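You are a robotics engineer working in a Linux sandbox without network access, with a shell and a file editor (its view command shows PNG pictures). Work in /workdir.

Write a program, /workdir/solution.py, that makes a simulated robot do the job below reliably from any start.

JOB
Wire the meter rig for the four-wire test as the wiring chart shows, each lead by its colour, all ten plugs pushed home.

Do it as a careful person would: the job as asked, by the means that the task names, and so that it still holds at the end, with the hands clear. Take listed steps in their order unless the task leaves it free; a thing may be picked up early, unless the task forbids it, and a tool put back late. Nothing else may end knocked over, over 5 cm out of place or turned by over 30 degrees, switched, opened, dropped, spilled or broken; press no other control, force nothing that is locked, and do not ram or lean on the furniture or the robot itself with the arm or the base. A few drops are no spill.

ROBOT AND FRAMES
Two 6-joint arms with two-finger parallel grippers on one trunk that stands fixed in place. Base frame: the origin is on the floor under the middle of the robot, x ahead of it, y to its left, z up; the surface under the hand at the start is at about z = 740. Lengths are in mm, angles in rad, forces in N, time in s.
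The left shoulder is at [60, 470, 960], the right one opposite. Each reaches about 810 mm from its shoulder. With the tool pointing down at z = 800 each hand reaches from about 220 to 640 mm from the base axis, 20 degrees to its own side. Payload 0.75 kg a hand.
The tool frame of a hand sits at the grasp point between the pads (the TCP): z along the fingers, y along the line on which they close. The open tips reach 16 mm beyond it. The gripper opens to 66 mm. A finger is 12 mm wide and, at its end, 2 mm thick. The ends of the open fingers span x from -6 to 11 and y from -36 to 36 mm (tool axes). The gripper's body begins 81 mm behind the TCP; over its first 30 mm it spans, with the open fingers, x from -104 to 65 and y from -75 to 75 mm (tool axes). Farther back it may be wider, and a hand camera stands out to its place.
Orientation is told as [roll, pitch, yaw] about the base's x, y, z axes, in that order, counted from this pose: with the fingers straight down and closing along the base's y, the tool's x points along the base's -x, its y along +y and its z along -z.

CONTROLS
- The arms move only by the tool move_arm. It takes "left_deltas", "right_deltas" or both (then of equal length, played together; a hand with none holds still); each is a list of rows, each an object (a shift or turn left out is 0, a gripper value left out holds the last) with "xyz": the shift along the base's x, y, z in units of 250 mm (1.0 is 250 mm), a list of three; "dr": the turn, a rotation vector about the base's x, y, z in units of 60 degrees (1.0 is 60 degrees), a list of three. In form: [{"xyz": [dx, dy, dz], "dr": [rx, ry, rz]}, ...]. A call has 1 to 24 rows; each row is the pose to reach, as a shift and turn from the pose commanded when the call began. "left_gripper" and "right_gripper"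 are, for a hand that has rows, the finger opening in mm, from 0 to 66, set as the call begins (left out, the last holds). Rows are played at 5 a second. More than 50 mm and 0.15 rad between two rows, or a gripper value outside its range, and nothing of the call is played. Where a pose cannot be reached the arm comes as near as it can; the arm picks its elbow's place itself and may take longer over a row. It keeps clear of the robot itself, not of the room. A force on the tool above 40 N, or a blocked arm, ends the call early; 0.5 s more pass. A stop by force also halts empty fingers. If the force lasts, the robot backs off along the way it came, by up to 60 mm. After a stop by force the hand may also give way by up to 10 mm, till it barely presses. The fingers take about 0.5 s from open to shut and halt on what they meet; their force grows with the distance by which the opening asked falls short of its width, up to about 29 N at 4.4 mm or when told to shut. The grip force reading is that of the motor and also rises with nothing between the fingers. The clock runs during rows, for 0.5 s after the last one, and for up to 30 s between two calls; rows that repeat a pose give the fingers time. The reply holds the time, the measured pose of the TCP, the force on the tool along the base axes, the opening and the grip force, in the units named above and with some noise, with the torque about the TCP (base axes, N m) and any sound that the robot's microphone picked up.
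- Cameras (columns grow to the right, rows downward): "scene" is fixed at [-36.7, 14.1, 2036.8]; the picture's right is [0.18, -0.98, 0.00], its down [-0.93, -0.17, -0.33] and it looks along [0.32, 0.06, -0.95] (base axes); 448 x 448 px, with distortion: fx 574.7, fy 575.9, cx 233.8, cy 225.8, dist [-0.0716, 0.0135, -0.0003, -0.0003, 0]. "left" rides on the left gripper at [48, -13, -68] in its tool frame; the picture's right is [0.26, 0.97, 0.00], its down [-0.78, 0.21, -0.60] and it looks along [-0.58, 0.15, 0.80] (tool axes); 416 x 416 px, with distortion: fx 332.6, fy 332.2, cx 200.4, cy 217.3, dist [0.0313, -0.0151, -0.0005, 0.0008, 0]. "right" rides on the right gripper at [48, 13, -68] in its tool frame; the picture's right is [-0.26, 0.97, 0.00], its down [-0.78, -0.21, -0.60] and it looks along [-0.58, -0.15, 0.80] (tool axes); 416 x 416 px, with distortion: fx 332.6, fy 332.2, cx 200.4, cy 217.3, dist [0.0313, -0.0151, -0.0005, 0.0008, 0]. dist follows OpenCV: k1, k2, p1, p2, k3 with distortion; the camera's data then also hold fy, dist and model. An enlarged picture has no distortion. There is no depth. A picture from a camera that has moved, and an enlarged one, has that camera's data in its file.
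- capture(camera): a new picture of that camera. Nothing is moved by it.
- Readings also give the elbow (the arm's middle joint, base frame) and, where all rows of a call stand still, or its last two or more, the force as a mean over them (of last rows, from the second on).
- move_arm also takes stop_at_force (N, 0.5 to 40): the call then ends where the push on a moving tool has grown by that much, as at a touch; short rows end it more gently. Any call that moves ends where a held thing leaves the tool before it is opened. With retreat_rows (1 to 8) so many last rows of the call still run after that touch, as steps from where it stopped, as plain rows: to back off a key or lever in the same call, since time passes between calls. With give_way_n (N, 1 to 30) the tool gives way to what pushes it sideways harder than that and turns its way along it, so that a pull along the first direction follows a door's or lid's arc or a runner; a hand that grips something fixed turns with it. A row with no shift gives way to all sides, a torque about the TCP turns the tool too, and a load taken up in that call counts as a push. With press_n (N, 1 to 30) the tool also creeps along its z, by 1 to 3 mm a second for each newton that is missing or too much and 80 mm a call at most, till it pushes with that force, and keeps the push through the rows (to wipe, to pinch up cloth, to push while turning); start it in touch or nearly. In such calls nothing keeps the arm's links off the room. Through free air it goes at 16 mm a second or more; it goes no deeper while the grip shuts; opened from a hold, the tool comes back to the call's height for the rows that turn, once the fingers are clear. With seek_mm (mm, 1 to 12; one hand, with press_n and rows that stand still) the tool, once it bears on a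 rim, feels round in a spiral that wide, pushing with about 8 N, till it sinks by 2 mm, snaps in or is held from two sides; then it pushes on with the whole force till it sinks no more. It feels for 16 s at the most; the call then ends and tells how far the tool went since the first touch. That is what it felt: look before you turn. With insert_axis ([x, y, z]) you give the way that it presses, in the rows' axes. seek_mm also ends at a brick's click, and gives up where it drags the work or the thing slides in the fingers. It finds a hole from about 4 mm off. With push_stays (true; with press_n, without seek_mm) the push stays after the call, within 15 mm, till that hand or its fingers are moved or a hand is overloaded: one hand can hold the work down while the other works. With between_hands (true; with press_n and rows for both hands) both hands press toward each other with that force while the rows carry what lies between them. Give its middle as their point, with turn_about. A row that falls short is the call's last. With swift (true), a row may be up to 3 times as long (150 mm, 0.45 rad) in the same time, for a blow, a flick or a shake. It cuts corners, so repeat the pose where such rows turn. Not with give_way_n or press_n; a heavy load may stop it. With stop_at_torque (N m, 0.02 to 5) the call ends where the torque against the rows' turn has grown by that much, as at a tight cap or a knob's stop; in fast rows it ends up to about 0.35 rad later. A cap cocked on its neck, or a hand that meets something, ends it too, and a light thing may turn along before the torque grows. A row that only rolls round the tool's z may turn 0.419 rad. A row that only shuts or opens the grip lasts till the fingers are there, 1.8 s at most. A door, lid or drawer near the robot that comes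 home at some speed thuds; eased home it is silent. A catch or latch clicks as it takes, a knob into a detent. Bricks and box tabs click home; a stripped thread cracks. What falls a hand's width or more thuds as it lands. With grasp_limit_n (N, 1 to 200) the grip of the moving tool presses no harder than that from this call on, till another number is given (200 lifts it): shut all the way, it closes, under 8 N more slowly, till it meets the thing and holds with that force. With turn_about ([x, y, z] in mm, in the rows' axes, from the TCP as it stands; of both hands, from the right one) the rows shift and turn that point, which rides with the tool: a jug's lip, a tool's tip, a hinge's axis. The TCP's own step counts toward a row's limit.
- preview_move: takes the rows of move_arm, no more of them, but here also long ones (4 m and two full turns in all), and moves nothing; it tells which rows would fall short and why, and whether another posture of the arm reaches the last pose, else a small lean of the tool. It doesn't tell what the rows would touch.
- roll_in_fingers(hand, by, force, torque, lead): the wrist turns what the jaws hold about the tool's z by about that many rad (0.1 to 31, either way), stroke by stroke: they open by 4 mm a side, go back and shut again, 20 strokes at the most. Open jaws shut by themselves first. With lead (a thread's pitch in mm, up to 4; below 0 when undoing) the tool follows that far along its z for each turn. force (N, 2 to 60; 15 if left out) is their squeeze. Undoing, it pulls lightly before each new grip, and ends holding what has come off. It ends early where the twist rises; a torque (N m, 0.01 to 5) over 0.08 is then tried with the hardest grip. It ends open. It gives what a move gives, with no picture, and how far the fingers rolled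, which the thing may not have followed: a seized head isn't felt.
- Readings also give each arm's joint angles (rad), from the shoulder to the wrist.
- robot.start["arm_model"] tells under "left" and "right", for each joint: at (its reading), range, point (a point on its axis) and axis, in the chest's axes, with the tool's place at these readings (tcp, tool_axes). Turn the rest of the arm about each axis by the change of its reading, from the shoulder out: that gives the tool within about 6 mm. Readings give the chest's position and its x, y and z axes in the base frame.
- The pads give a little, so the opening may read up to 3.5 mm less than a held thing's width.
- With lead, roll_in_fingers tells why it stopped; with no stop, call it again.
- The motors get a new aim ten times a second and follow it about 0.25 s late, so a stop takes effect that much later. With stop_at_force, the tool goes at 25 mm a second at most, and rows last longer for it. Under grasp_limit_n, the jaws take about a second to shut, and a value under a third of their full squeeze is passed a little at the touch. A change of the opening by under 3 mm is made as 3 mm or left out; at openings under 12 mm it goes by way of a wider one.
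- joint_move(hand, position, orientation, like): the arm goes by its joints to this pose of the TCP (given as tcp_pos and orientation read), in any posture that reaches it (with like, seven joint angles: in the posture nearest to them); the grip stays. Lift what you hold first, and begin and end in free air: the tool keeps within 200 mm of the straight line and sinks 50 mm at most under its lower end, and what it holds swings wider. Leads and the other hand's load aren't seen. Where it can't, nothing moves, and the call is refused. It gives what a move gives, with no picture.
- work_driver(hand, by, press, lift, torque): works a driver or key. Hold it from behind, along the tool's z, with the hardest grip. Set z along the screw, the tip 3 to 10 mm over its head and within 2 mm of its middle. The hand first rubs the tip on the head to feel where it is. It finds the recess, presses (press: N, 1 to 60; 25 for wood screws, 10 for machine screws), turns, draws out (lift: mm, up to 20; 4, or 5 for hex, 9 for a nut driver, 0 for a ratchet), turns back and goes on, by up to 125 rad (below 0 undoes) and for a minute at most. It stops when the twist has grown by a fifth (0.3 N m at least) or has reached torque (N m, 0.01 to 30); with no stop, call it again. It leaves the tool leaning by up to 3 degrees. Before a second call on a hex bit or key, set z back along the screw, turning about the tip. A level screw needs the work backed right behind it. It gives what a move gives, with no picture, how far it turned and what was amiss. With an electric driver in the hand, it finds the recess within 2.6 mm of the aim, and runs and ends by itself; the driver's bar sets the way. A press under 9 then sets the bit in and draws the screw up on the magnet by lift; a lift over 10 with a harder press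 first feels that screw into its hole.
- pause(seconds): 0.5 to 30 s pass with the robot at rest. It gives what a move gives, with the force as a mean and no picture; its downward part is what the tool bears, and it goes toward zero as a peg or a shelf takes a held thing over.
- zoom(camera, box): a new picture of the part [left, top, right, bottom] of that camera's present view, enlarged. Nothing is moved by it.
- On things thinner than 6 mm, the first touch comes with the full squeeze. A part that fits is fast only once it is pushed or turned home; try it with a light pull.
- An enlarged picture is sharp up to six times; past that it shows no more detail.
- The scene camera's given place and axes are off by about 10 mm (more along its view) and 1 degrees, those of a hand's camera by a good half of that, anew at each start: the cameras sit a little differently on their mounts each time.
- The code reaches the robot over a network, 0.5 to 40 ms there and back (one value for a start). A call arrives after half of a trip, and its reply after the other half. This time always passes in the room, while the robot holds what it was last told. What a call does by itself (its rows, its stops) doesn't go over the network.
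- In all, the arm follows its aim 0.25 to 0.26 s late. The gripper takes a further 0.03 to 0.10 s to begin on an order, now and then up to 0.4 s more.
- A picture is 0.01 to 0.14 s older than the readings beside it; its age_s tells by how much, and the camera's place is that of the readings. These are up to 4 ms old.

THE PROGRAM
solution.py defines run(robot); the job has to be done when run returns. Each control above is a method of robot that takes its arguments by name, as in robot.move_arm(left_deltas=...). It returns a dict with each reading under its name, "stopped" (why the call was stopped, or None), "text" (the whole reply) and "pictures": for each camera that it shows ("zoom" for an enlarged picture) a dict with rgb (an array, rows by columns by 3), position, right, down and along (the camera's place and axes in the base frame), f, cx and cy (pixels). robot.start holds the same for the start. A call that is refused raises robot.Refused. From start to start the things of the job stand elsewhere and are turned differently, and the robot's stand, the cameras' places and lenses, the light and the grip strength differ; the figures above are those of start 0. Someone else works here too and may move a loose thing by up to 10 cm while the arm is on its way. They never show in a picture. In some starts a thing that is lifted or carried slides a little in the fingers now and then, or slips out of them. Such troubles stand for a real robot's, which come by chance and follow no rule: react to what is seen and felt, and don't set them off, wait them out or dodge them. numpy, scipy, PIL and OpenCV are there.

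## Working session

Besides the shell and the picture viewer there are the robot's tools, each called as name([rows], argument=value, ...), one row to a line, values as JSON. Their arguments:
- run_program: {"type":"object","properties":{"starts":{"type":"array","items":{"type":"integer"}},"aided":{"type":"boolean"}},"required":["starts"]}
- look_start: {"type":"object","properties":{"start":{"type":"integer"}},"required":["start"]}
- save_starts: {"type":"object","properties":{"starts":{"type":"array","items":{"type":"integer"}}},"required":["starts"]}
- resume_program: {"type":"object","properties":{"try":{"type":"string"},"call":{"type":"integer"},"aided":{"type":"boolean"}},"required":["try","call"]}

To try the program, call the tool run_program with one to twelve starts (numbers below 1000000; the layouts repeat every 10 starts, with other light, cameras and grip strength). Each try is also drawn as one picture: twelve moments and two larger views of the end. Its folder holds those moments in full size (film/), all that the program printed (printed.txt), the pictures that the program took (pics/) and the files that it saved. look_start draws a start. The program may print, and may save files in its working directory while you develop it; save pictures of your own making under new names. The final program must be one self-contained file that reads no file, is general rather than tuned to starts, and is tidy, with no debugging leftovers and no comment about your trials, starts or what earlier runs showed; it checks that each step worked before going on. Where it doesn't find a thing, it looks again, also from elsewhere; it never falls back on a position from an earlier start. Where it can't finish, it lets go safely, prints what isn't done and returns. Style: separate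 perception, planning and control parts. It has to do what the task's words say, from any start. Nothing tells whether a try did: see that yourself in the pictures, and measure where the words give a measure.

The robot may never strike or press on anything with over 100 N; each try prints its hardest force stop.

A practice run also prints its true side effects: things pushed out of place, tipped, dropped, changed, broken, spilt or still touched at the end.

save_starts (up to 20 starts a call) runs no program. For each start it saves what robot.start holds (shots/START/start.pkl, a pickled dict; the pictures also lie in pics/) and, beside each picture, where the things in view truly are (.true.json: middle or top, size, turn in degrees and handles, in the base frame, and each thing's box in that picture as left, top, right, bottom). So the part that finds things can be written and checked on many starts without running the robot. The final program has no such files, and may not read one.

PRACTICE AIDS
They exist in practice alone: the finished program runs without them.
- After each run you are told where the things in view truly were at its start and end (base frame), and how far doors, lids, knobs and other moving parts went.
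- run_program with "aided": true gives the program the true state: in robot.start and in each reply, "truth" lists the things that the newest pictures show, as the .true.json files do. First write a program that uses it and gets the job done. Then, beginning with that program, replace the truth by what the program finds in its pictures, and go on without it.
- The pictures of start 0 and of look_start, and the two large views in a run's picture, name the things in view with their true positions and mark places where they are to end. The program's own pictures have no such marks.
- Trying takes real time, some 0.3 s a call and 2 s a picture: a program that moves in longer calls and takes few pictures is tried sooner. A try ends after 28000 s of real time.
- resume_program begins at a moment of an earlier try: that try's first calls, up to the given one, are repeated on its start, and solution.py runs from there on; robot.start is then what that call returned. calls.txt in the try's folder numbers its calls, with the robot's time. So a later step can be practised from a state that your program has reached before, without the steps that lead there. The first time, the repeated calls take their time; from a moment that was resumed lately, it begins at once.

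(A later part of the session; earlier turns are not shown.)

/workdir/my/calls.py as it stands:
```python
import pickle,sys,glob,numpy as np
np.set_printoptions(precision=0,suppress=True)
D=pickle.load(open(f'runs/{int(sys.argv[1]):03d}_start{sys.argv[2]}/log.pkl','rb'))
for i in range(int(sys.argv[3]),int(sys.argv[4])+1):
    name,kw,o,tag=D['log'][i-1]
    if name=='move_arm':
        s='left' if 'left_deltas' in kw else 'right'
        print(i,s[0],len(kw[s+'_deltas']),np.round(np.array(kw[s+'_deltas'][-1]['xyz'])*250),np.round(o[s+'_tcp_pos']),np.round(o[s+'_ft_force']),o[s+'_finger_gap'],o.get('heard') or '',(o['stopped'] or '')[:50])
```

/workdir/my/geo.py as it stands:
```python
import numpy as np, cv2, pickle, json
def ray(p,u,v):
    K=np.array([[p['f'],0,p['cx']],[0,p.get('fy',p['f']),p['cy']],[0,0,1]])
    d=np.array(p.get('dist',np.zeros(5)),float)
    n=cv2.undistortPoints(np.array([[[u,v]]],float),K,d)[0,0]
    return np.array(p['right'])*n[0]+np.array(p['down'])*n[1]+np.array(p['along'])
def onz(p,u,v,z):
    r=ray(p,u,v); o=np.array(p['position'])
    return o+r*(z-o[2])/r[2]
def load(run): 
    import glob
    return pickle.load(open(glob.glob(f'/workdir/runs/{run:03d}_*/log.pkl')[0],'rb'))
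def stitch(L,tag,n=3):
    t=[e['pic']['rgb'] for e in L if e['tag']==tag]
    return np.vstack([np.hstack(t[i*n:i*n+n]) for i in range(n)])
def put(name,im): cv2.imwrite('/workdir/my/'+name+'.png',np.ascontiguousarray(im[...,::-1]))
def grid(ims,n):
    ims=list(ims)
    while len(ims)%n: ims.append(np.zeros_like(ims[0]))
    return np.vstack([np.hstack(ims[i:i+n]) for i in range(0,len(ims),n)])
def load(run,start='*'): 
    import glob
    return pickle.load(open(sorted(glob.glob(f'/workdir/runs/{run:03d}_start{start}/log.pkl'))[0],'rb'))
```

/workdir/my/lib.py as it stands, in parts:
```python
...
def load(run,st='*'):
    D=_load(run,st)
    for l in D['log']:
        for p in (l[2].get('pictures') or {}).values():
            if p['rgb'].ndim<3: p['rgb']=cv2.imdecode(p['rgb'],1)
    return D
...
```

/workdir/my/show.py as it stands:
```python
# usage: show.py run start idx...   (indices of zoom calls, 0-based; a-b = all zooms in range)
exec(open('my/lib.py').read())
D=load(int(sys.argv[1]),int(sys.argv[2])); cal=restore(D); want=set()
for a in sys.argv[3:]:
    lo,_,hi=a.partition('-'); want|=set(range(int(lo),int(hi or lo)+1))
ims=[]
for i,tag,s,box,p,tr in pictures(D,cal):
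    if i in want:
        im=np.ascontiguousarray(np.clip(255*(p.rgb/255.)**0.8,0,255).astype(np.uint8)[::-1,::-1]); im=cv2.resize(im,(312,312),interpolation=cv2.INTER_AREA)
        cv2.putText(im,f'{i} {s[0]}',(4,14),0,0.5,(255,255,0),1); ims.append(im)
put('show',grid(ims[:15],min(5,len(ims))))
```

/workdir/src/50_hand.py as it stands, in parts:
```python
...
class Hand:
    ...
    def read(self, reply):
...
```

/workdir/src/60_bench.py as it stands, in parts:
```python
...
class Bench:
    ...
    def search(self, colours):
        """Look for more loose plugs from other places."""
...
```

```bash
cd /workdir; sed -n 220,265p runs/045_start55/dbg.txt | cut -c1-190; python3 my/calls.py 045 55 670 697; sed -n 481,546p runs/045_start55/dbg.txt | grep -v "drag" | cut -c1-150 | awk 'NR<24 || NR>44'
```

```text
[625] STEP take_step blue [438.  14.] (6, 'right', 'right', {})
[629]   lying 339 0.65 0.78 [-3.76  1.47  1.38 -4.54  2.77 -0.01]
[629]   grasp [22.  0.] -19.0 False [455.41  11.74 750.96   0.1    2.77  -4.12]  Cover(front=set(), rear=set()) [0. 0. 0.]
[634]   down [-0.13  0.27  0.3 ] [1.  3.2 3.9]
[635]   gap 13.3
[639]   held (125, 0.79, array([-0.48, -0.4 , -0.24, 44.23, -3.03,  0.29])) 13.3
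[643]    drag 13.0 [425. -20. 832.] [ -7.6 -10.1   1.9]
[644]    drag 14.0 [449. -20. 834.] [-10.   -8.3   1.5]
[645]    drag 15.0 [451. -18. 810.] [0.8 0.5 3.2]
[646]    drag 14.0 [450. -19. 804.] [-2.6 -2.4  4.6]
[647]   held (152, 0.81, array([ 16.36,  -4.8 , -12.9 , -54.29,  34.73,   4.97])) 13.3
[651]    enter -19.4 N 0.0 [ 0.3  -0.95] [ -7.4 -10.    5.8] T463,-17,767 p-34 w35
[652]    enter -17.5 N 0.0 [-0.43 -0.95] [-5.5 -8.7  5.4] T465,-18,767 p-34 w35
[653]    enter -16.1 N 0.2 [-0.36 -0.43] [-6.8 -9.5  4.3] T467,-18,767 p-34 w35
[654]    enter -14.4 N 0.3 [-1.42 -0.86] [-5.8 -6.8  4.2] T468,-19,767 p-34 w35
[655]    enter -11.9 N 0.1 [-0.31  1.81] [-6.7 -9.3  6.3] T471,-18,769 p-34 w35
[656]    enter -9.7 N 0.1 [0.86 0.84] [ -7.3 -10.5   6.4] T473,-17,768 p-34 w35
[656]    push -9.7 N 0.7 [ 1.09 -1.24 -0.51 -0.32] [ -7.3 -10.5   6.4] 7  T473,-17,768 p-34 w35
[657]    push -3.9 N -5.3 [-9.36  2.91 -0.85 -0.66] [-1.3  0.   2.3] 6  T479,-20,768 p-34 w35
[658]    push -8.8 N -1.0 [2.61 0.37 3.06 3.25] [ -5.5 -12.    4.8] 6  T474,-13,772 p-34 w35
[659]    push -0.8 N -8.2 [-13.34   4.23   1.2    1.39] [1.6 4.  1. ] 8  T482,-19,770 p-34 w35
[660]    push -4.6 N -0.4 [1.5  0.17 2.06 2.25] [ -6.2 -10.9   5. ] 7  T478,-13,771 p-34 w35
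[661]    push 1.1 N -7.3 [-12.74   1.42   2.37   2.56] [0.6 3.4 3.8] 10  T484,-16,771 p-34 w35
[662]    push -3.1 N -1.1 [ 1.91 -0.23  0.81  1.  ] [ -5.5 -11.3   5.4] 7  T480,-10,770 p-34 w35
[663]    push 4.3 N -7.4 [-12.74   3.03   1.1    1.29] [0.8 3.4 2.2] 10  T487,-14,770 p-34 w35
[664]    push -0.5 N -0.2 [ 2.8  -0.83  0.65  0.84] [ -6.4 -12.2   6. ] 8  T482,-8,770 p-34 w35
[665]    push 6.5 N -8.5 [-14.53   4.74  -2.12  -1.93] [1.9 5.2 0.5] 7  T489,-14,767 p-34 w35
[666]    push 1.6 N 0.4 [1.6  0.16 2.18 2.37] [ -7. -11.   5.] 7  T484,-7,771 p-34 w35
[667]    push 6.6 N -6.6 [-12.25   0.92   3.21   3.4 ] [-0.1  2.9  4.3] 11  T489,-9,772 p-34 w35
[668]    push 2.5 N -0.4 [ 2.3  -0.63  1.25  1.44] [ -6.2 -11.7   5.8] 7  T485,-4,770 p-34 w35
[669]    push 8.4 N -7.5 [-11.74   1.53   0.95   1.14] [0.9 2.4 3.7] 11  T491,-7,770 p-34 w35
[670]    push 4.7 N -0.8 [ 2.61 -1.03 -0.03  0.16] [ -5.8 -12.    6.2] 7  T488,-2,769 p-34 w35
[671]    push 8.3 N -9.1 [-17.43   6.64  -3.93  -3.74] [ 2.5  8.1 -1.4] 6  T491,-7,765 p-34 w35
[672]    push 6.7 N -1.3 [ 1.51  1.58 -0.06  0.13] [ -5.2 -10.9   3.6] 4  T489,-3,769 p-34 w35
[673]    push 8.4 N -7.5 [-15.74   6.23  -0.26  -0.07] [ 0.9  6.4 -1. ] 8  T491,-4,769 p-34 w35
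[674]    push 7.3 N -0.5 [0.8  1.17 3.1  3.29] [ -6.1 -10.2   4. ] 3  T490,0,772 p-34 w35
[675]    push 8.7 N -3.2 [-6.58  2.09  3.83  4.02] [-3.4 -2.8  3.1] 8  T491,0,773 p-34 w35
[675]   pushed N -3.2 [-3.4 -2.8  3.1] 5.4  bend 1.27 sways 0 None
[692]   seated blue 0.14 [-9.96  0.8  -0.   28.63  1.1  -5.06] 0.0
[693] TROUBLE2 the right arm was stopped: stopped in row 6 (right hand): the force on the tool passed its limit at 40 N (the readings are from after the stop); the commanded pose is now the 
[709] loose yel(536,-214,-20;0.99) yel(514,-274,-20;0.98) blu(436,-6,-10;0.98) bla(394,113,-16;0.98) blu(399,-49,-60;0.98) bla(415,265,26;0.92)
[709] cross {'red>bla': 40, 'gre>blu': 9}
[709] STEP take_step blue [436.  -6.] (6, 'right', 'right', {})
[713]   lying 413 0.75 0.91 [-1.22  0.2   3.45 25.74 -4.76  2.32]
[713]   grasp [15.  0.] -13.0 False [452.92 -11.81 753.03  -0.57  -5.1  -12.8 ] OVERLAID Cover(front=set(), rear={'green'}) None
[713] TROUBLE the blue plug lies under a lead that is plugged in 
670 r 1 [-6. 10.  2.] [478.  -9. 777.] [ -6. -12.   6.] 13.3  
671 r 1 [  9. -10.  -1.] [482. -14. 773.] [ 2.  8. -1.] 13.3  
672 r 1 [-6. 10.  4.] [480. -10. 777.] [ -5. -11.   4.] 13.3  
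673 r 1 [ 7. -7. -0.] [482. -10. 776.] [ 1.  6. -1.] 13.3  
674 r 1 [-6. 10.  4.] [480.  -7. 780.] [ -6. -10.   4.] 13.3  
675 r 1 [ 5. -5. -2.] [482.  -6. 780.] [-3. -3.  3.] 13.3  
676 r 2 [-1.  2.  3.] [482.  -6. 780.] [-7. -8.  3.] 13.3  
677 r 3 [0. 0. 0.] [483.  -8. 780.] [ -6. -10.   2.] 22.3  
678 r 1 [-21. -15.   1.] [466. -27. 770.] [  8.  12. -10.] 22.3  
679 r 1 [1. 6. 8.] [464. -23. 775.] [ 2.  0. -8.] 22.3  
680 r 1 [  1.  -7. -18.] [465. -23. 775.] [ 2.  6. -0.] 22.3  
681 r 1 [6. 2. 3.] [471. -24. 778.] [-5. -9.  4.] 22.3  
682 r 4 [0. 0. 0.] [471. -22. 779.] [-5. -9.  4.] 0.0  
683 r 3 [0. 0. 0.] [472. -22. 779.] [-4. -3.  4.] 22.0  
684 r 1 [-10.  -1.   2.] [464. -25. 773.] [ 5.  9. -6.] 22.0  
685 r 1 [3. 3. 6.] [463. -24. 773.] [-0. -1. -6.] 22.0  
686 r 1 [  2.  -2. -12.] [466. -22. 776.] [-6. -7.  5.] 22.0  
687 r 1 [ 4. -1.  0.] [471. -24. 777.] [ -7. -11.   6.] 22.0  
688 r 4 [0. 0. 0.] [471. -22. 776.] [-4. -7.  4.] 0.0  
689 r 3 [0. 0. 0.] [471. -22. 776.] [-4. -7.  5.] 22.0  
690 r 2 [-12.  -1.  15.] [461. -26. 778.] [  8.  12. -10.] 22.0  
691 r 4 [-1. -1. 40.] [458. -26. 814.] [  8.  12. -10.] 22.0  
693 r 19 [ -56. -288.  240.] [423. -70. 845.] [ 1.  1. -4.] 22.9  stopped in row 6 (right hand): the force on the to
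694 l 2 [  4.   0. -20.] [ 409.  411. 1055.] [ 0. -1.  5.] 65.7  
695 l 3 [0. 0. 0.] [ 409.  411. 1054.] [-0.  0.  4.] 65.7  
696 r 3 [0. 0. 0.] [424. -70. 845.] [ 1.  2. -4.] 22.9  
697 r 7 [-35. -11.  53.] [415. -72. 848.] [-4. -5.  2.] 22.3  stopped in row 4 (right hand): the force on the to
[1320] STEP take_step blue [480.   3.] (6, 'right', 'right', {})
[1324]   lying 324 0.6 0.74 [-2.46 -0.93  4.51 -4.71 -4.11 -2.33]
[1324]   grasp [22.  0.] -25.0 False [491.55   8.64 754.42   1.31  -4.06  35.83] OVERLAID Cover(front={'green'}, rear=set()) [-38.91 -28.1   -0.  ]
[1329]   down [ 0.05  0.02 -0.17] [2.1 1.8 4.8]
[1330]   gap 13.0
[1334]   held (114, 0.95, array([ 2.28, -0.25, -2.31, 50.4 ,  0.82, -0.62])) 13.0
[1343]   held (101, 0.83, array([ -2.24,  -0.13,   0.36, -32.82,   5.49,  -0.16])) 12.7
[1347]    enter -19.9 N 0.0 [-0.31 -0.14] [ -8.  -10.1   4.9] T484,-17,771 p-7 w23
[1348]    enter -17.8 N 0.0 [-1.63 -0.22] [-7.4 -8.5  5.4] T487,-19,771 p-7 w23
[1349]    enter -16.4 N 0.1 [0.42 0.4 ] [ -8.4 -10.2   4.5] T488,-17,771 p-7 w24
[1350]    enter -14.7 N 0.2 [ 0.12 -0.67] [ -9.7 -10.6   4.8] T490,-17,771 p-7 w23
[1351]    enter -14.7 N 0.9 [ 0.23 -1.03] [-11.4 -13.2   4.3] T490,-17,770 p-7 w24
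[1352]    enter -14.7 N 1.5 [ 0.32 -1.26] [ -9.7 -10.3   3.2] T490,-17,770 p-8 w25
[1353]    enter -14.6 N 2.3 [ 0.43 -1.3 ] [-8.5 -8.   2.5] T490,-17,770 p-8 w26
[1354]    enter -14.5 N 3.1 [ 0.79 -1.14] [-7.2 -4.6  1.4] T490,-17,770 p-8 w27
[1355]    enter -14.4 N 3.9 [ 0.85 -1.42] [-8.7 -6.5  2.2] T490,-17,770 p-8 w28
[1356]    enter -14.1 N 4.6 [ 0.92 -1.44] [-7.4 -1.4  1.1] T490,-17,770 p-8 w29
[1357]    enter -13.7 N 5.2 [ 0.64 -1.9 ] [-8.  -0.3  1.4] T490,-17,770 p-9 w30
[1358]    enter -13.8 N 6.0 [ 0.83 -2.11] [-13.5  -7.3   2.6] T490,-17,770 p-9 w31
[1359]    enter -13.7 N 6.8 [ 0.99 -2.39] [-14.7  -7.1   3.8] T490,-17,770 p-9 w32
[1360]    enter -13.5 N 7.5 [ 1.14 -2.56] [-16.5 -10.2   3.2] T490,-17,770 p-9 w33
[1361]    enter -13.4 N 8.3 [ 1.15 -2.71] [-16.6  -9.    2.8] T490,-18,770 p-9 w34
[1362]    enter -13.5 N 9.1 [ 1.53 -3.  ] [-16.1  -8.7   2.6] T491,-18,770 p-10 w35
[1387]    push -4.6 N 12.8 [ 3.47 -1.77 -0.35 -0.09] [-22.2 -13.5   5.8] 32  T497,-18,774 p-1 w-10
[1388]    push -4.1 N 15.8 [ 4.94 -3.49  0.03  0.29] [-25.2 -15.    7.5] 37  T497,-17,773 p-2 w-9
[1389]    push -4.3 N 17.1 [ 4.53 -4.1   0.31  0.56] [-26.5 -14.6   8.1] 45  T497,-18,773 p-2 w-8
[1390]    push -4.2 N 21.3 [ 6.6  -5.94  0.16  0.41] [-30.7 -16.7   9.9] 51  T497,-18,773 p-2 w-8
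[1391]    push -4.1 N 15.3 [ 5.25 -4.49 -0.04  0.79] [-24.7 -15.3   8.5] 43  T497,-18,773 p-3 w-9
[1392]    push -3.1 N 19.3 [10.32 -6.42 -0.37  0.9 ] [-28.7 -20.4  10.4] 41  T497,-18,773 p-3 w-9
[1393]    push -2.0 N 13.4 [-1.44 -8.97 -1.13  0.33] [-22.9  -8.6  13. ] 50  T497,-18,773 p-3 w-9
[1394]    push -1.9 N 17.3 [ 2.93 -7.3  -1.23  0.12] [-26.8 -13.   11.3] 50  T497,-18,773 p-3 w-9
[1395]    push -1.5 N 23.4 [ 5.99 -7.45 -1.55 -0.58] [-32.8 -16.1  11.4] 62  T497,-18,773 p-3 w-9
[1396]    push -1.0 N 13.1 [-1.14 -8.87 -1.85 -1.43] [-22.6  -8.9  12.9] 59  T497,-18,773 p-3 w-9
[1397]    push -0.9 N 20.3 [ 6.81 -5.13 -1.96 -2.12] [-29.7 -16.9   9.1] 49  T497,-18,773 p-3 w-9
[1398]    push -0.9 N 13.5 [ 2.86 -1.57 -1.97 -2.63] [-22.9 -12.9   5.6] 43  T497,-18,773 p-3 w-9
[1399]    push -1.1 N 14.6 [ 5.05  0.62 -1.66 -2.57] [-24.  -15.1   3.4] 43  T497,-18,773 p-3 w-8
[1400]    push -0.8 N 17.2 [ 1.53  2.2  -1.6  -2.5 ] [-26.6 -11.6   1.8] 57  T497,-18,773 p-3 w-6
[1401]    push -0.7 N 19.9 [ 1.31  3.08 -1.29 -1.88] [-29.3 -11.4   0.9] 66  T497,-19,773 p-2 w-5
[1402]    push 0.9 N 19.1 [ 2.12  3.98 -0.42 -0.5 ] [-28.5 -12.2   0. ] 66  T498,-19,774 p-1 w-1
[1403]    push 3.0 N 15.6 [0.25 8.41 1.25 1.77] [-25.  -10.3  -4.4] 58  T500,-19,775 p1 w4
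[1404]    push 3.2 N 16.6 [4.64 7.4  1.42 2.47] [-25.9 -14.7  -3.4] 50  T500,-19,775 p2 w4
[1404]   pushed N 16.6 [-25.9 -14.7  -3.4] 30.0  bend 1.37 sways 14 None
[1418] loose bla(412,84,96;0.77)
[1418] cross {}
[1418] STEP take_step black [412.  84.] (7, 'right', 'right', {})
```

```bash
cd /workdir; python3 my/show.py 45 55 626-648 690-692 1322-1345; python3 - <<'E'
exec(open('my/lib.py').read())
D=load(45,55)
for i in (634,638,642,644,645,646,647,649,650,677,691,1333,1342,1346):
    o=D['log'][i][2]
    print(i,D['log'][i][0],[(np.round(t['centre']).tolist(),90-t['tilt'],t['yaw']%180-90) for t in o.get('truth') or [] if t['name']=='blue plug' and t['centre'][1]>-40], np.degrees(o.get('right_orientation',[0,0,0])).round(), np.round(o.get('right_joint angles',[0]),2))
E
```

```text
634 move_arm [([443.0, 9.0, 747.0], 0, -5.0)] [  1. -18.  -7.] [ 0.99  1.07  0.    0.84 -0.32  1.09  1.23]
638 zoom [([435.0, 5.0, 793.0], 1, -6.0)] [0. 0. 0.] [0]
642 move_arm [([433.0, -17.0, 816.0], -1, 2.0)] [ 30. -16. -11.] [0.86 0.62 0.   1.58 0.12 0.35 0.88]
644 move_arm [([459.0, -15.0, 794.0], -1, 3.0)] [ 31. -16. -11.] [0.83 0.71 0.   1.5  0.18 0.34 0.79]
645 move_arm [([458.0, -15.0, 788.0], -1, 3.0)] [ 30. -16. -11.] [0.83 0.72 0.   1.5  0.19 0.34 0.78]
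646 zoom [([458.0, -15.0, 788.0], -1, 3.0)] [0. 0. 0.] [0]
647 move_arm [([446.0, -15.0, 768.0], -33, 35.0)] [  3. -53.   3.] [ 1.1   0.88  0.    1.47 -1.38  0.74  2.1 ]
649 move_arm [([459.0, -17.0, 768.0], -34, 35.0)] [  2. -53.   3.] [ 1.08  0.89  0.    1.44 -1.39  0.73  2.07]
650 move_arm [([463.0, -17.0, 767.0], -34, 35.0)] [  3. -53.   3.] [ 1.07  0.9   0.    1.43 -1.39  0.73  2.07]
677 move_arm [([472.0, -3.0, 747.0], 0, -1.0)] [  2. -53.   3.] [ 1.05  0.92  0.    1.4  -1.38  0.72  2.04]
691 zoom [([451.0, -8.0, 747.0], 0, -8.0), ([440.0, -31.0, 750.0], 14, -27.0)] [0. 0. 0.] [0]
1333 zoom [([442.0, -33.0, 797.0], -1, 36.0)] [0. 0. 0.] [0]
1342 zoom [([456.0, -16.0, 778.0], 0, 3.0)] [0. 0. 0.] [0]
1346 move_arm [([484.0, -17.0, 771.0], -7, 23.0)] [ 25. -29. -16.] [ 0.91  0.8   0.    1.44 -0.74  0.38  1.7 ]
```

View /workdir/my/show.png

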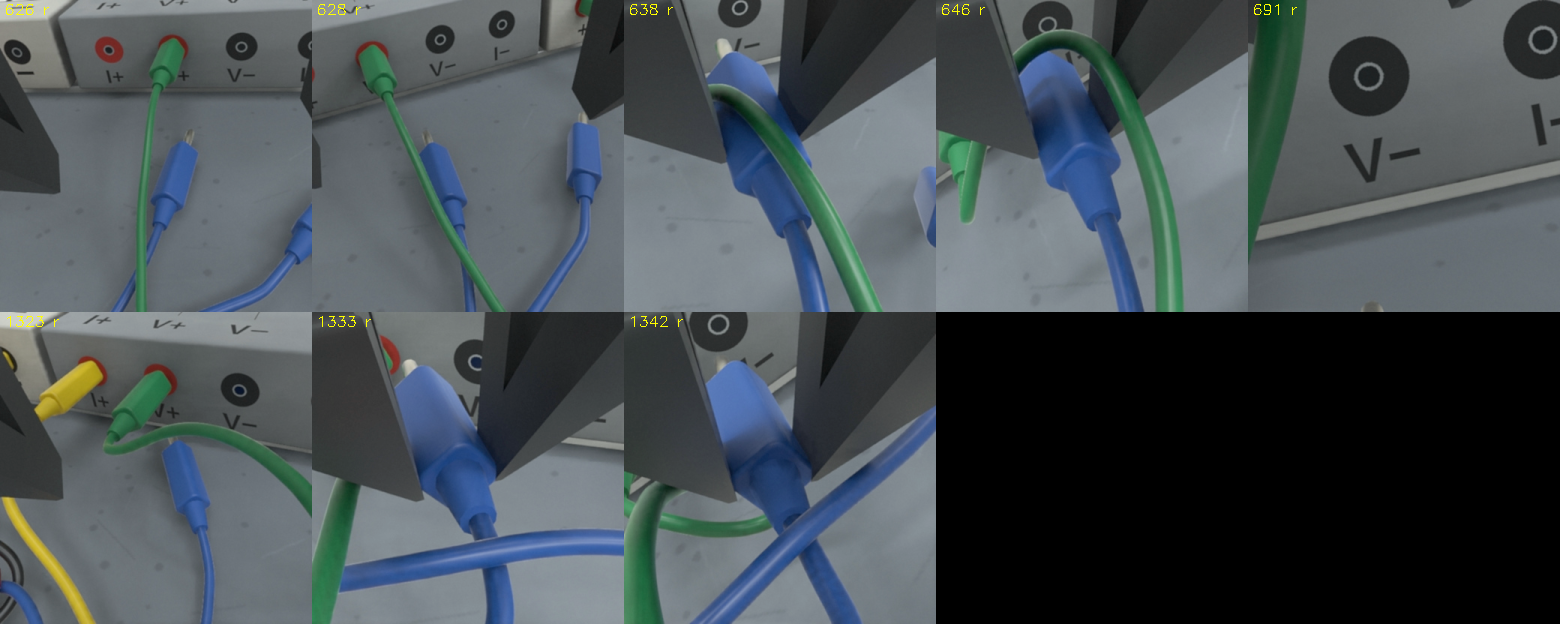

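```bash
cd /workdir; cat > /tmp/st.py <<'E'
import glob,re,numpy as np
n=0;rows=[];big=[]
for f in sorted(glob.glob('runs/0[2-4]*_start*/dbg.txt')):
    if int(f[5:8])<24: continue
    steps=re.split(r'(?=\[\d+\] STEP )',open(f).read())[1:]
    for s in steps:
        if 'take_step' not in s.split('\n')[0]: continue
        g=re.search(r'gap ([\d.]+)',s)
        if not g: continue
        g=float(g.group(1)); sock=re.search(r'\] \((\w+),',s).group(1); n+=1
        held=[list(map(float,m.split(','))) for m in re.findall(r'held \(\d+, [\d.]+, array\(\[(.*?)\]',s)]
        sh=re.findall(r'held \((\d+), ([\d.]+)',s)
        for h,q in zip(held,sh):
            if abs(h[4])>9 or np.linalg.norm(h[:3])>7: big.append((f[5:16],s[:6],g,q,np.round(h).tolist(),'snap' in s))
        if sock!='None' and 7.5<g<14.01:
            rows.append((g>11.8,'snap' in s,'TROUBLE' in s,s.count('rim'),s.count('pushed')))
            if g>11.8: print(f[5:16],s[:6],g,sock,[(round(h[3]),round(h[4])) for h in held],'snap' in s,'rim',s.count('rim'),'pushed',s.count('pushed'))
r=np.array(rows,float)
for c in (0,1): print(c,(r[:,0]==c).sum(),r[r[:,0]==c].mean(0).round(2))
for b in big: print(*b)
E
python3 /tmp/st.py
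```

```text
024_start0/ [1118] 13.3 4 [(41, 3), (44, -3)] True rim 0 pushed 3
024_start1/ [489]  13.0 5 [(-31, -1), (60, -2)] True rim 0 pushed 1
024_start1/ [787]  13.2 6 [(69, 0)] False rim 0 pushed 0
024_start1/ [816]  12.8 6 [(27, -14)] False rim 0 pushed 0
024_start1/ [1200] 12.2 6 [(-6, 7), (73, -6)] False rim 0 pushed 0
024_start1/ [1248] 12.9 6 [(61, -1), (-26, 0)] True rim 0 pushed 1
024_start1/ [1455] 13.2 0 [(40, 3)] False rim 0 pushed 0
024_start3/ [671]  12.9 4 [(29, 0), (29, 0)] True rim 0 pushed 1
024_start3/ [850]  12.6 5 [(-22, 1), (-22, 0)] True rim 0 pushed 1
025_start11 [581]  13.0 5 [(-50, -1), (40, -1)] True rim 0 pushed 1
025_start11 [1329] 12.2 7 [(18, -1), (18, -1)] True rim 0 pushed 1
025_start12 [1372] 12.5 0 [(-24, 0), (66, 0)] True rim 0 pushed 2
025_start15 [338]  13.3 6 [(-43, -3), (-42, -1)] True rim 0 pushed 1
025_start16 [650]  13.3 5 [(41, 0), (-48, -1)] True rim 0 pushed 1
025_start18 [306]  12.1 9 [(-10, 0), (80, -1)] True rim 0 pushed 1
025_start18 [553]  12.9 5 [(-26, -1), (-26, -1), (-3, -5)] True rim 1 pushed 1
025_start18 [1097] 12.1 7 [(-11, 1)] False rim 0 pushed 0
025_start18 [1137] 12.9 7 [(23, -1), (23, -5)] False rim 0 pushed 0
025_start18 [1186] 12.9 7 [(-34, -1), (59, -4)] False rim 0 pushed 0
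025_start18 [1299] 12.9 7 [] False rim 0 pushed 0
025_start18 [1421] 13.3 7 [(35, 0), (36, 0)] True rim 0 pushed 1
030_start11 [295]  12.9 2 [(63, -1), (63, 0)] True rim 0 pushed 1
030_start11 [727]  13.3 5 [(41, -3), (-47, 0)] True rim 0 pushed 1
030_start11 [847]  13.1 9 [(-50, 0), (40, -1)] True rim 0 pushed 1
030_start11 [910]  13.0 6 [(58, 0), (59, 0)] True rim 0 pushed 1
030_start11 [979]  13.1 7 [(-29, 0)] False rim 0 pushed 0
030_start11 [1021] 12.9 7 [(26, 3)] False rim 0 pushed 0
030_start11 [1315] 12.0 7 [(15, 0), (17, -2)] True rim 0 pushed 2
030_start12 [387]  12.5 6 [(-21, -2)] False rim 0 pushed 0
030_start12 [1312] 13.2 5 [(-42, 0), (-43, -1)] True rim 0 pushed 1
030_start12 [1442] 12.9 8 [(36, 0), (36, -1)] True rim 0 pushed 1
030_start12 [1676] 12.9 0 [(-27, -1)] False rim 0 pushed 0
030_start12 [1853] 12.9 0 [(33, -3), (32, 1)] True rim 0 pushed 1
030_start12 [1917] 12.2 7 [(-19, -2), (-19, -1)] True rim 0 pushed 1
030_start13 [568]  11.9 0 [(-15, 0), (2, -1)] True rim 0 pushed 1
030_start13 [902]  12.9 5 [(61, -1), (-28, 0)] True rim 0 pushed 1
030_start18 [679]  12.1 9 [(21, 2)] False rim 0 pushed 0
030_start18 [717]  13.3 9 [(30, 0), (30, 0)] True rim 0 pushed 1
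030_start18 [823]  13.7 8 [] False rim 0 pushed 0
030_start18 [848]  13.3 8 [(55, -1), (-36, 0)] True rim 0 pushed 1
030_start18 [1338] 12.1 4 [(9, -1), (10, 0)] True rim 0 pushed 1
030_start9/ [497]  12.2 5 [(-20, 0), (-2, -2)] True rim 0 pushed 1
030_start9/ [1041] 12.8 4 [(-53, -1), (37, 0)] True rim 0 pushed 1
031_start21 [359]  13.0 9 [(-50, -1), (-58, -1)] True rim 0 pushed 1
031_start21 [423]  11.9 6 [(3, -1), (2, 0)] True rim 0 pushed 1
031_start21 [668]  12.7 5 [(65, -1), (65, 0)] True rim 0 pushed 1
031_start21 [1049] 13.2 7 [] False rim 0 pushed 0
031_start21 [1271] 13.0 9 [(30, 2)] False rim 0 pushed 0
031_start21 [1312] 13.2 9 [(-42, -2), (48, -1)] True rim 0 pushed 1
031_start21 [1420] 13.0 7 [(27, 0), (26, -1)] True rim 0 pushed 1
031_start21 [1482] 12.2 0 [(70, 0), (-19, 0)] True rim 0 pushed 1
031_start22 [1048] 12.6 7 [(-22, 0), (-21, 0)] True rim 0 pushed 1
031_start22 [1106] 13.3 0 [(48, -3), (47, -1)] True rim 0 pushed 1
031_start22 [1228] 12.9 8 [(-26, 1)] False rim 0 pushed 0
031_start22 [1271] 12.6 8 [(-24, 0)] False rim 0 pushed 0
031_start22 [1313] 13.3 8 [(46, -2), (48, 0)] False rim 0 pushed 3
031_start22 [1578] 13.3 5 [(42, 6)] False rim 0 pushed 0
031_start22 [1621] 12.6 5 [(-25, -1), (64, 0)] True rim 0 pushed 1
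031_start28 [207]  12.0 1 [(12, -1), (11, 0)] True rim 0 pushed 1
031_start28 [552]  12.0 8 [(17, -2), (16, 0)] True rim 0 pushed 1
031_start28 [805]  12.0 5 [(-16, -2), (-16, 0)] True rim 0 pushed 1
031_start28 [917]  12.8 7 [(37, 0)] False rim 0 pushed 0
031_start28 [993]  12.0 3 [(-17, 0), (-17, 0)] True rim 0 pushed 1
031_start28 [1090] 13.2 4 [(47, -2), (-43, 0)] True rim 0 pushed 1
031_start28 [1489] 13.4 7 [] False rim 0 pushed 0
031_start28 [1516] 13.2 7 [(38, -4)] False rim 0 pushed 0
031_start28 [1562] 12.0 7 [(14, 1), (13, 0)] True rim 0 pushed 1
032_start30 [688]  13.0 0 [(-36, 0), (-36, 0)] True rim 0 pushed 1
032_start30 [859]  12.5 5 [(-21, -1), (68, 0)] True rim 0 pushed 1
032_start31 [608]  13.2 5 [(-43, -1), (-43, 0)] True rim 0 pushed 1
032_start31 [708]  13.0 9 [(27, -1), (27, 0)] True rim 0 pushed 1
032_start32 [733]  13.0 0 [(50, -1), (-39, -1)] True rim 0 pushed 1
032_start38 [990]  12.8 5 [(64, -3), (65, 0)] True rim 0 pushed 1
033_start42 [1571] 13.8 0 [] False rim 0 pushed 0
033_start42 [1858] 13.8 0 [] False rim 0 pushed 0
033_start42 [2046] 13.5 0 [] False rim 0 pushed 0
033_start42 [2416] 13.8 0 [] False rim 0 pushed 0
033_start42 [2603] 13.5 0 [] False rim 0 pushed 0
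033_start42 [2973] 13.8 0 [] False rim 0 pushed 0
033_start42 [3159] 13.5 0 [] False rim 0 pushed 0
033_start42 [3283] 13.8 0 [] False rim 0 pushed 0
033_start42 [3527] 13.5 0 [] False rim 0 pushed 0
033_start43 [1259] 12.0 5 [(-17, 0), (73, 0)] True rim 0 pushed 1
033_start49 [857]  12.7 5 [(-33, -2), (58, 0), (3, -14)] False rim 1 pushed 0
033_start52 [603]  12.0 1 [(14, -1), (14, 0)] True rim 0 pushed 1
033_start52 [1000] 12.0 5 [(-14, -1), (-6, 0)] True rim 0 pushed 1
033_start52 [1092] 12.9 7 [(-26, -1), (-23, 21)] False rim 0 pushed 1
038_start42 [205]  13.0 7 [(40, -2), (40, 0)] True rim 0 pushed 1
038_start42 [265]  12.5 0 [(20, 5), (20, 0)] True rim 0 pushed 1
039_start42 [110]  13.0 0 [(-58, 1), (-65, 1)] True rim 0 pushed 1
039_start42 [174]  13.0 7 [(-38, -1), (52, -1)] True rim 0 pushed 1
040_start40 [701]  12.2 0 [(71, 0), (-18, 0)] True rim 0 pushed 1
040_start41 [570]  13.3 5 [(-44, -2), (47, -3)] True rim 0 pushed 1
040_start44 [805]  12.5 5 [(-23, -1), (-23, -1)] True rim 0 pushed 1
040_start45 [557]  13.2 5 [(50, -3), (-40, -1)] False rim 0 pushed 3
040_start45 [834]  12.9 6 [(62, 0)] False rim 0 pushed 0
040_start45 [920]  13.2 6 [(-41, -1), (49, 0), (48, -1)] True rim 1 pushed 1
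040_start45 [1080] 13.2 7 [(31, 0), (30, 0)] True rim 0 pushed 1
040_start46 [613]  12.0 0 [(-16, 0), (1, 0)] True rim 0 pushed 1
042_start45 [12] S 13.5 5 [] False rim 0 pushed 0
042_start45 [40] S 13.5 5 [] False rim 0 pushed 0
042_start45 [99] S 13.5 5 [] False rim 0 pushed 0
042_start45 [129]  13.5 5 [] False rim 0 pushed 0
044_start45 [12] S 13.5 5 [(-44, -2), (-43, 0)] True rim 0 pushed 1
044_start45 [176]  12.9 6 [(60, 0)] False rim 0 pushed 0
045_start50 [848]  12.9 5 [(-38, -1)] False rim 0 pushed 0
045_start51 [602]  12.9 5 [(-27, -1), (-26, 0)] True rim 0 pushed 1
045_start53 [1186] 12.6 5 [(-23, 0), (67, 0)] True rim 0 pushed 1
045_start55 [625]  13.3 6 [(44, -3), (-54, 35)] False rim 0 pushed 1
045_start55 [1320] 13.0 6 [(50, 1), (-33, 5), (-30, -7)] False rim 1 pushed 1
045_start55 [1598] 13.0 7 [(39, 0), (41, -1)] True rim 0 pushed 1
045_start56 [670]  12.8 0 [(-37, 0), (-35, 0)] True rim 0 pushed 1
045_start56 [833]  12.4 5 [(67, 0), (67, 0)] True rim 0 pushed 1
045_start57 [882]  12.8 0 [(30, -2), (28, -1)] True rim 0 pushed 1
045_start57 [989]  12.2 7 [(20, -1), (0, -21)] False rim 0 pushed 0
045_start58 [808]  13.0 5 [(59, 0), (61, 0)] True rim 0 pushed 1
045_start59 [270]  11.9 1 [(8, -1), (8, 0)] True rim 0 pushed 1
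045_start59 [633]  11.9 7 [(10, 1), (11, 0)] True rim 0 pushed 1
045_start59 [694]  12.0 0 [(-18, 0), (-18, -1)] True rim 0 pushed 1
045_start59 [855]  13.0 5 [(55, -1), (55, 0)] True rim 0 pushed 1
0 395 [0.   0.91 0.08 0.1  1.03]
1 120 [1.   0.62 0.34 0.03 0.73]
024_start0/ [635]  10.8 ('145', '0.8') [-6.0, 0.0, 6.0, -0.0, -9.0, 1.0] False
024_start1/ [816]  12.8 ('125', '0.75') [-0.0, -0.0, 6.0, 27.0, -14.0, 3.0] False
024_start1/ [989]  11.1 ('53', '0.7') [1.0, -0.0, -10.0, 4.0, 22.0, -2.0] False
024_start1/ [1662] 10.6 ('106', '0.64') [-3.0, 1.0, -1.0, 13.0, -13.0, 2.0] False
024_start7/ [525]  11.1 ('135', '0.78') [-8.0, -0.0, -1.0, -4.0, 2.0, -0.0] True
025_start11 [1259] 12.0 ('91', '0.81') [6.0, 2.0, -5.0, 5.0, 1.0, 2.0] False
025_start12 [1500] 11.2 ('112', '0.81') [-2.0, 0.0, -9.0, 1.0, 15.0, 1.0] False
025_start18 [685]  10.9 ('136', '0.76') [-0.0, 0.0, 2.0, 1.0, -9.0, -0.0] False
025_start18 [1059] 10.9 ('120', '0.84') [4.0, 0.0, 2.0, -2.0, -9.0, 0.0] False
027_start11 [8] ST 10.9 ('149', '0.94') [-8.0, 0.0, 0.0, 1.0, -2.0, 1.0] False
030_start11 [508]  10.9 ('141', '0.79') [-0.0, -0.0, 2.0, -0.0, -9.0, -0.0] False
030_start12 [578]  10.9 ('135', '0.72') [-0.0, -0.0, 2.0, 5.0, -9.0, 1.0] False
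030_start12 [578]  10.9 ('154', '0.8') [0.0, 0.0, 2.0, 0.0, -11.0, -0.0] False
030_start12 [746]  10.9 ('70', '0.77') [7.0, -1.0, -4.0, 1.0, 9.0, -2.0] False
030_start12 [1000] 12.2 ('131', '0.64') [2.0, -1.0, 10.0, 1.0, -19.0, -1.0] False
030_start12 [1612] 12.9 ('110', '0.85') [-0.0, -1.0, -0.0, -27.0, 18.0, -2.0] False
030_start12 [1979] 10.9 ('129', '0.87') [-3.0, 0.0, 3.0, 0.0, -11.0, 0.0] True
030_start18 [436]  10.9 ('110', '0.72') [1.0, -0.0, 2.0, -1.0, -9.0, 0.0] True
032_start31 [971]  11.5 ('74', '0.81') [10.0, -0.0, -8.0, 1.0, 24.0, -0.0] False
033_start42 [1149] 12.0 ('108', '0.98') [2.0, 2.0, 3.0, 0.0, -12.0, 3.0] False
033_start49 [857]  12.7 ('167', '0.85') [0.0, 0.0, 3.0, 3.0, -14.0, 1.0] False
033_start52 [1092] 12.9 ('145', '0.82') [7.0, -1.0, -4.0, -23.0, 21.0, -1.0] False
039_start42 [110]  13.0 ('111', '0.9') [-9.0, 1.0, 3.0, -58.0, 1.0, 3.0] True
039_start42 [174]  13.0 ('153', '0.87') [-7.0, -0.0, 1.0, -38.0, -1.0, -1.0] True
040_start45 [876]  11.1 ('162', '0.95') [2.0, 1.0, 2.0, 12.0, -14.0, 1.0] False
040_start46 [944]  10.8 ('130', '0.9') [-1.0, 0.0, 4.0, 0.0, -9.0, 0.0] False
045_start50 [848]  12.9 ('171', '0.86') [-14.0, 0.0, 2.0, -38.0, -1.0, 1.0] False
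045_start55 [625]  13.3 ('152', '0.81') [16.0, -5.0, -13.0, -54.0, 35.0, 5.0] False
045_start57 [989]  12.2 ('130', '0.88') [2.0, -1.0, 5.0, -0.0, -21.0, -1.0] False
```

```bash
cd /workdir; grep -B7 "shut to 1" runs/045_start51/dbg.txt runs/045_start55/dbg.txt -h | cut -c1-200; python3 my/show.py 45 55 1253-1258 1445-1452; cp my/show.png my/show1.png
```

```text
[1088] cross {'red>bla': 13}
[1088] STEP take_step black [425. 271.] (0, 'left', 'left', {})
[1095]   lying 310 0.58 0.6 [ 1.96 -0.06  1.38 15.51 10.15  4.31]
[1095]   grasp [15.  0.] -19.0 False [440.72 267.03 749.48   0.85   9.4  -10.3 ]  Cover(front=set(), rear=set()) [0. 0. 0.]
[1100]   high 0.0 [ 0.08 -0.63  3.02] [ 0.2 -0.7 13.6]
[1102]   down [-1.22  1.17 -3.  ] [-1.5  0.1 25.9]
[1103]   gap 1.8
[1103] TROUBLE the fingers shut to 1.8 mm instead of on the black plug 
--
[1252] loose blu(484,14,46;0.84) bla(426,129,92;0.78) blu(411,-16,70;0.62)
[1252] cross {'red>yel': 17, 'bla>red': 22}
[1252] STEP take_step black [426. 129.] (None, 'left', 'right', {})
[1257]   lying 227 0.5 0.48 [-8.87 -0.87  2.46  8.74 24.92  5.25]
[1257]   grasp [15.  0.] -19.0 False [422.77 146.82 751.88 -19.01  19.14  88.16] OVERLAID Cover(front={'red'}, rear=set()) [ -0.31 -48.     0.  ]
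[1263]   down [0.47 0.09 0.15] [ 0.9 -2.8  4.8]
[1264]   gap 1.9
[1264] TROUBLE the fingers shut to 1.9 mm instead of on the black plug 
--
[1444] loose bla(412,85,96;0.79)
[1444] cross {}
[1444] STEP take_step black [412.  85.] (7, 'right', 'right', {})
[1455]   lying 244 0.6 0.68 [  7.78  -7.25  19.62 -29.45   8.39 158.55]
[1455]   grasp [ 30. -24.] -25.0 False [408.71  93.8  768.88 -18.23  15.96  96.35] OVERLAID Cover(front={'black'}, rear=set()) [  6.36 -47.58   0.  ]
[1460]   down [ 0.97 -0.3  -0.38] [1.5 1.3 4.7]
[1461]   gap 1.6
[1461] TROUBLE the fingers shut to 1.6 mm instead of on the black plug 
```

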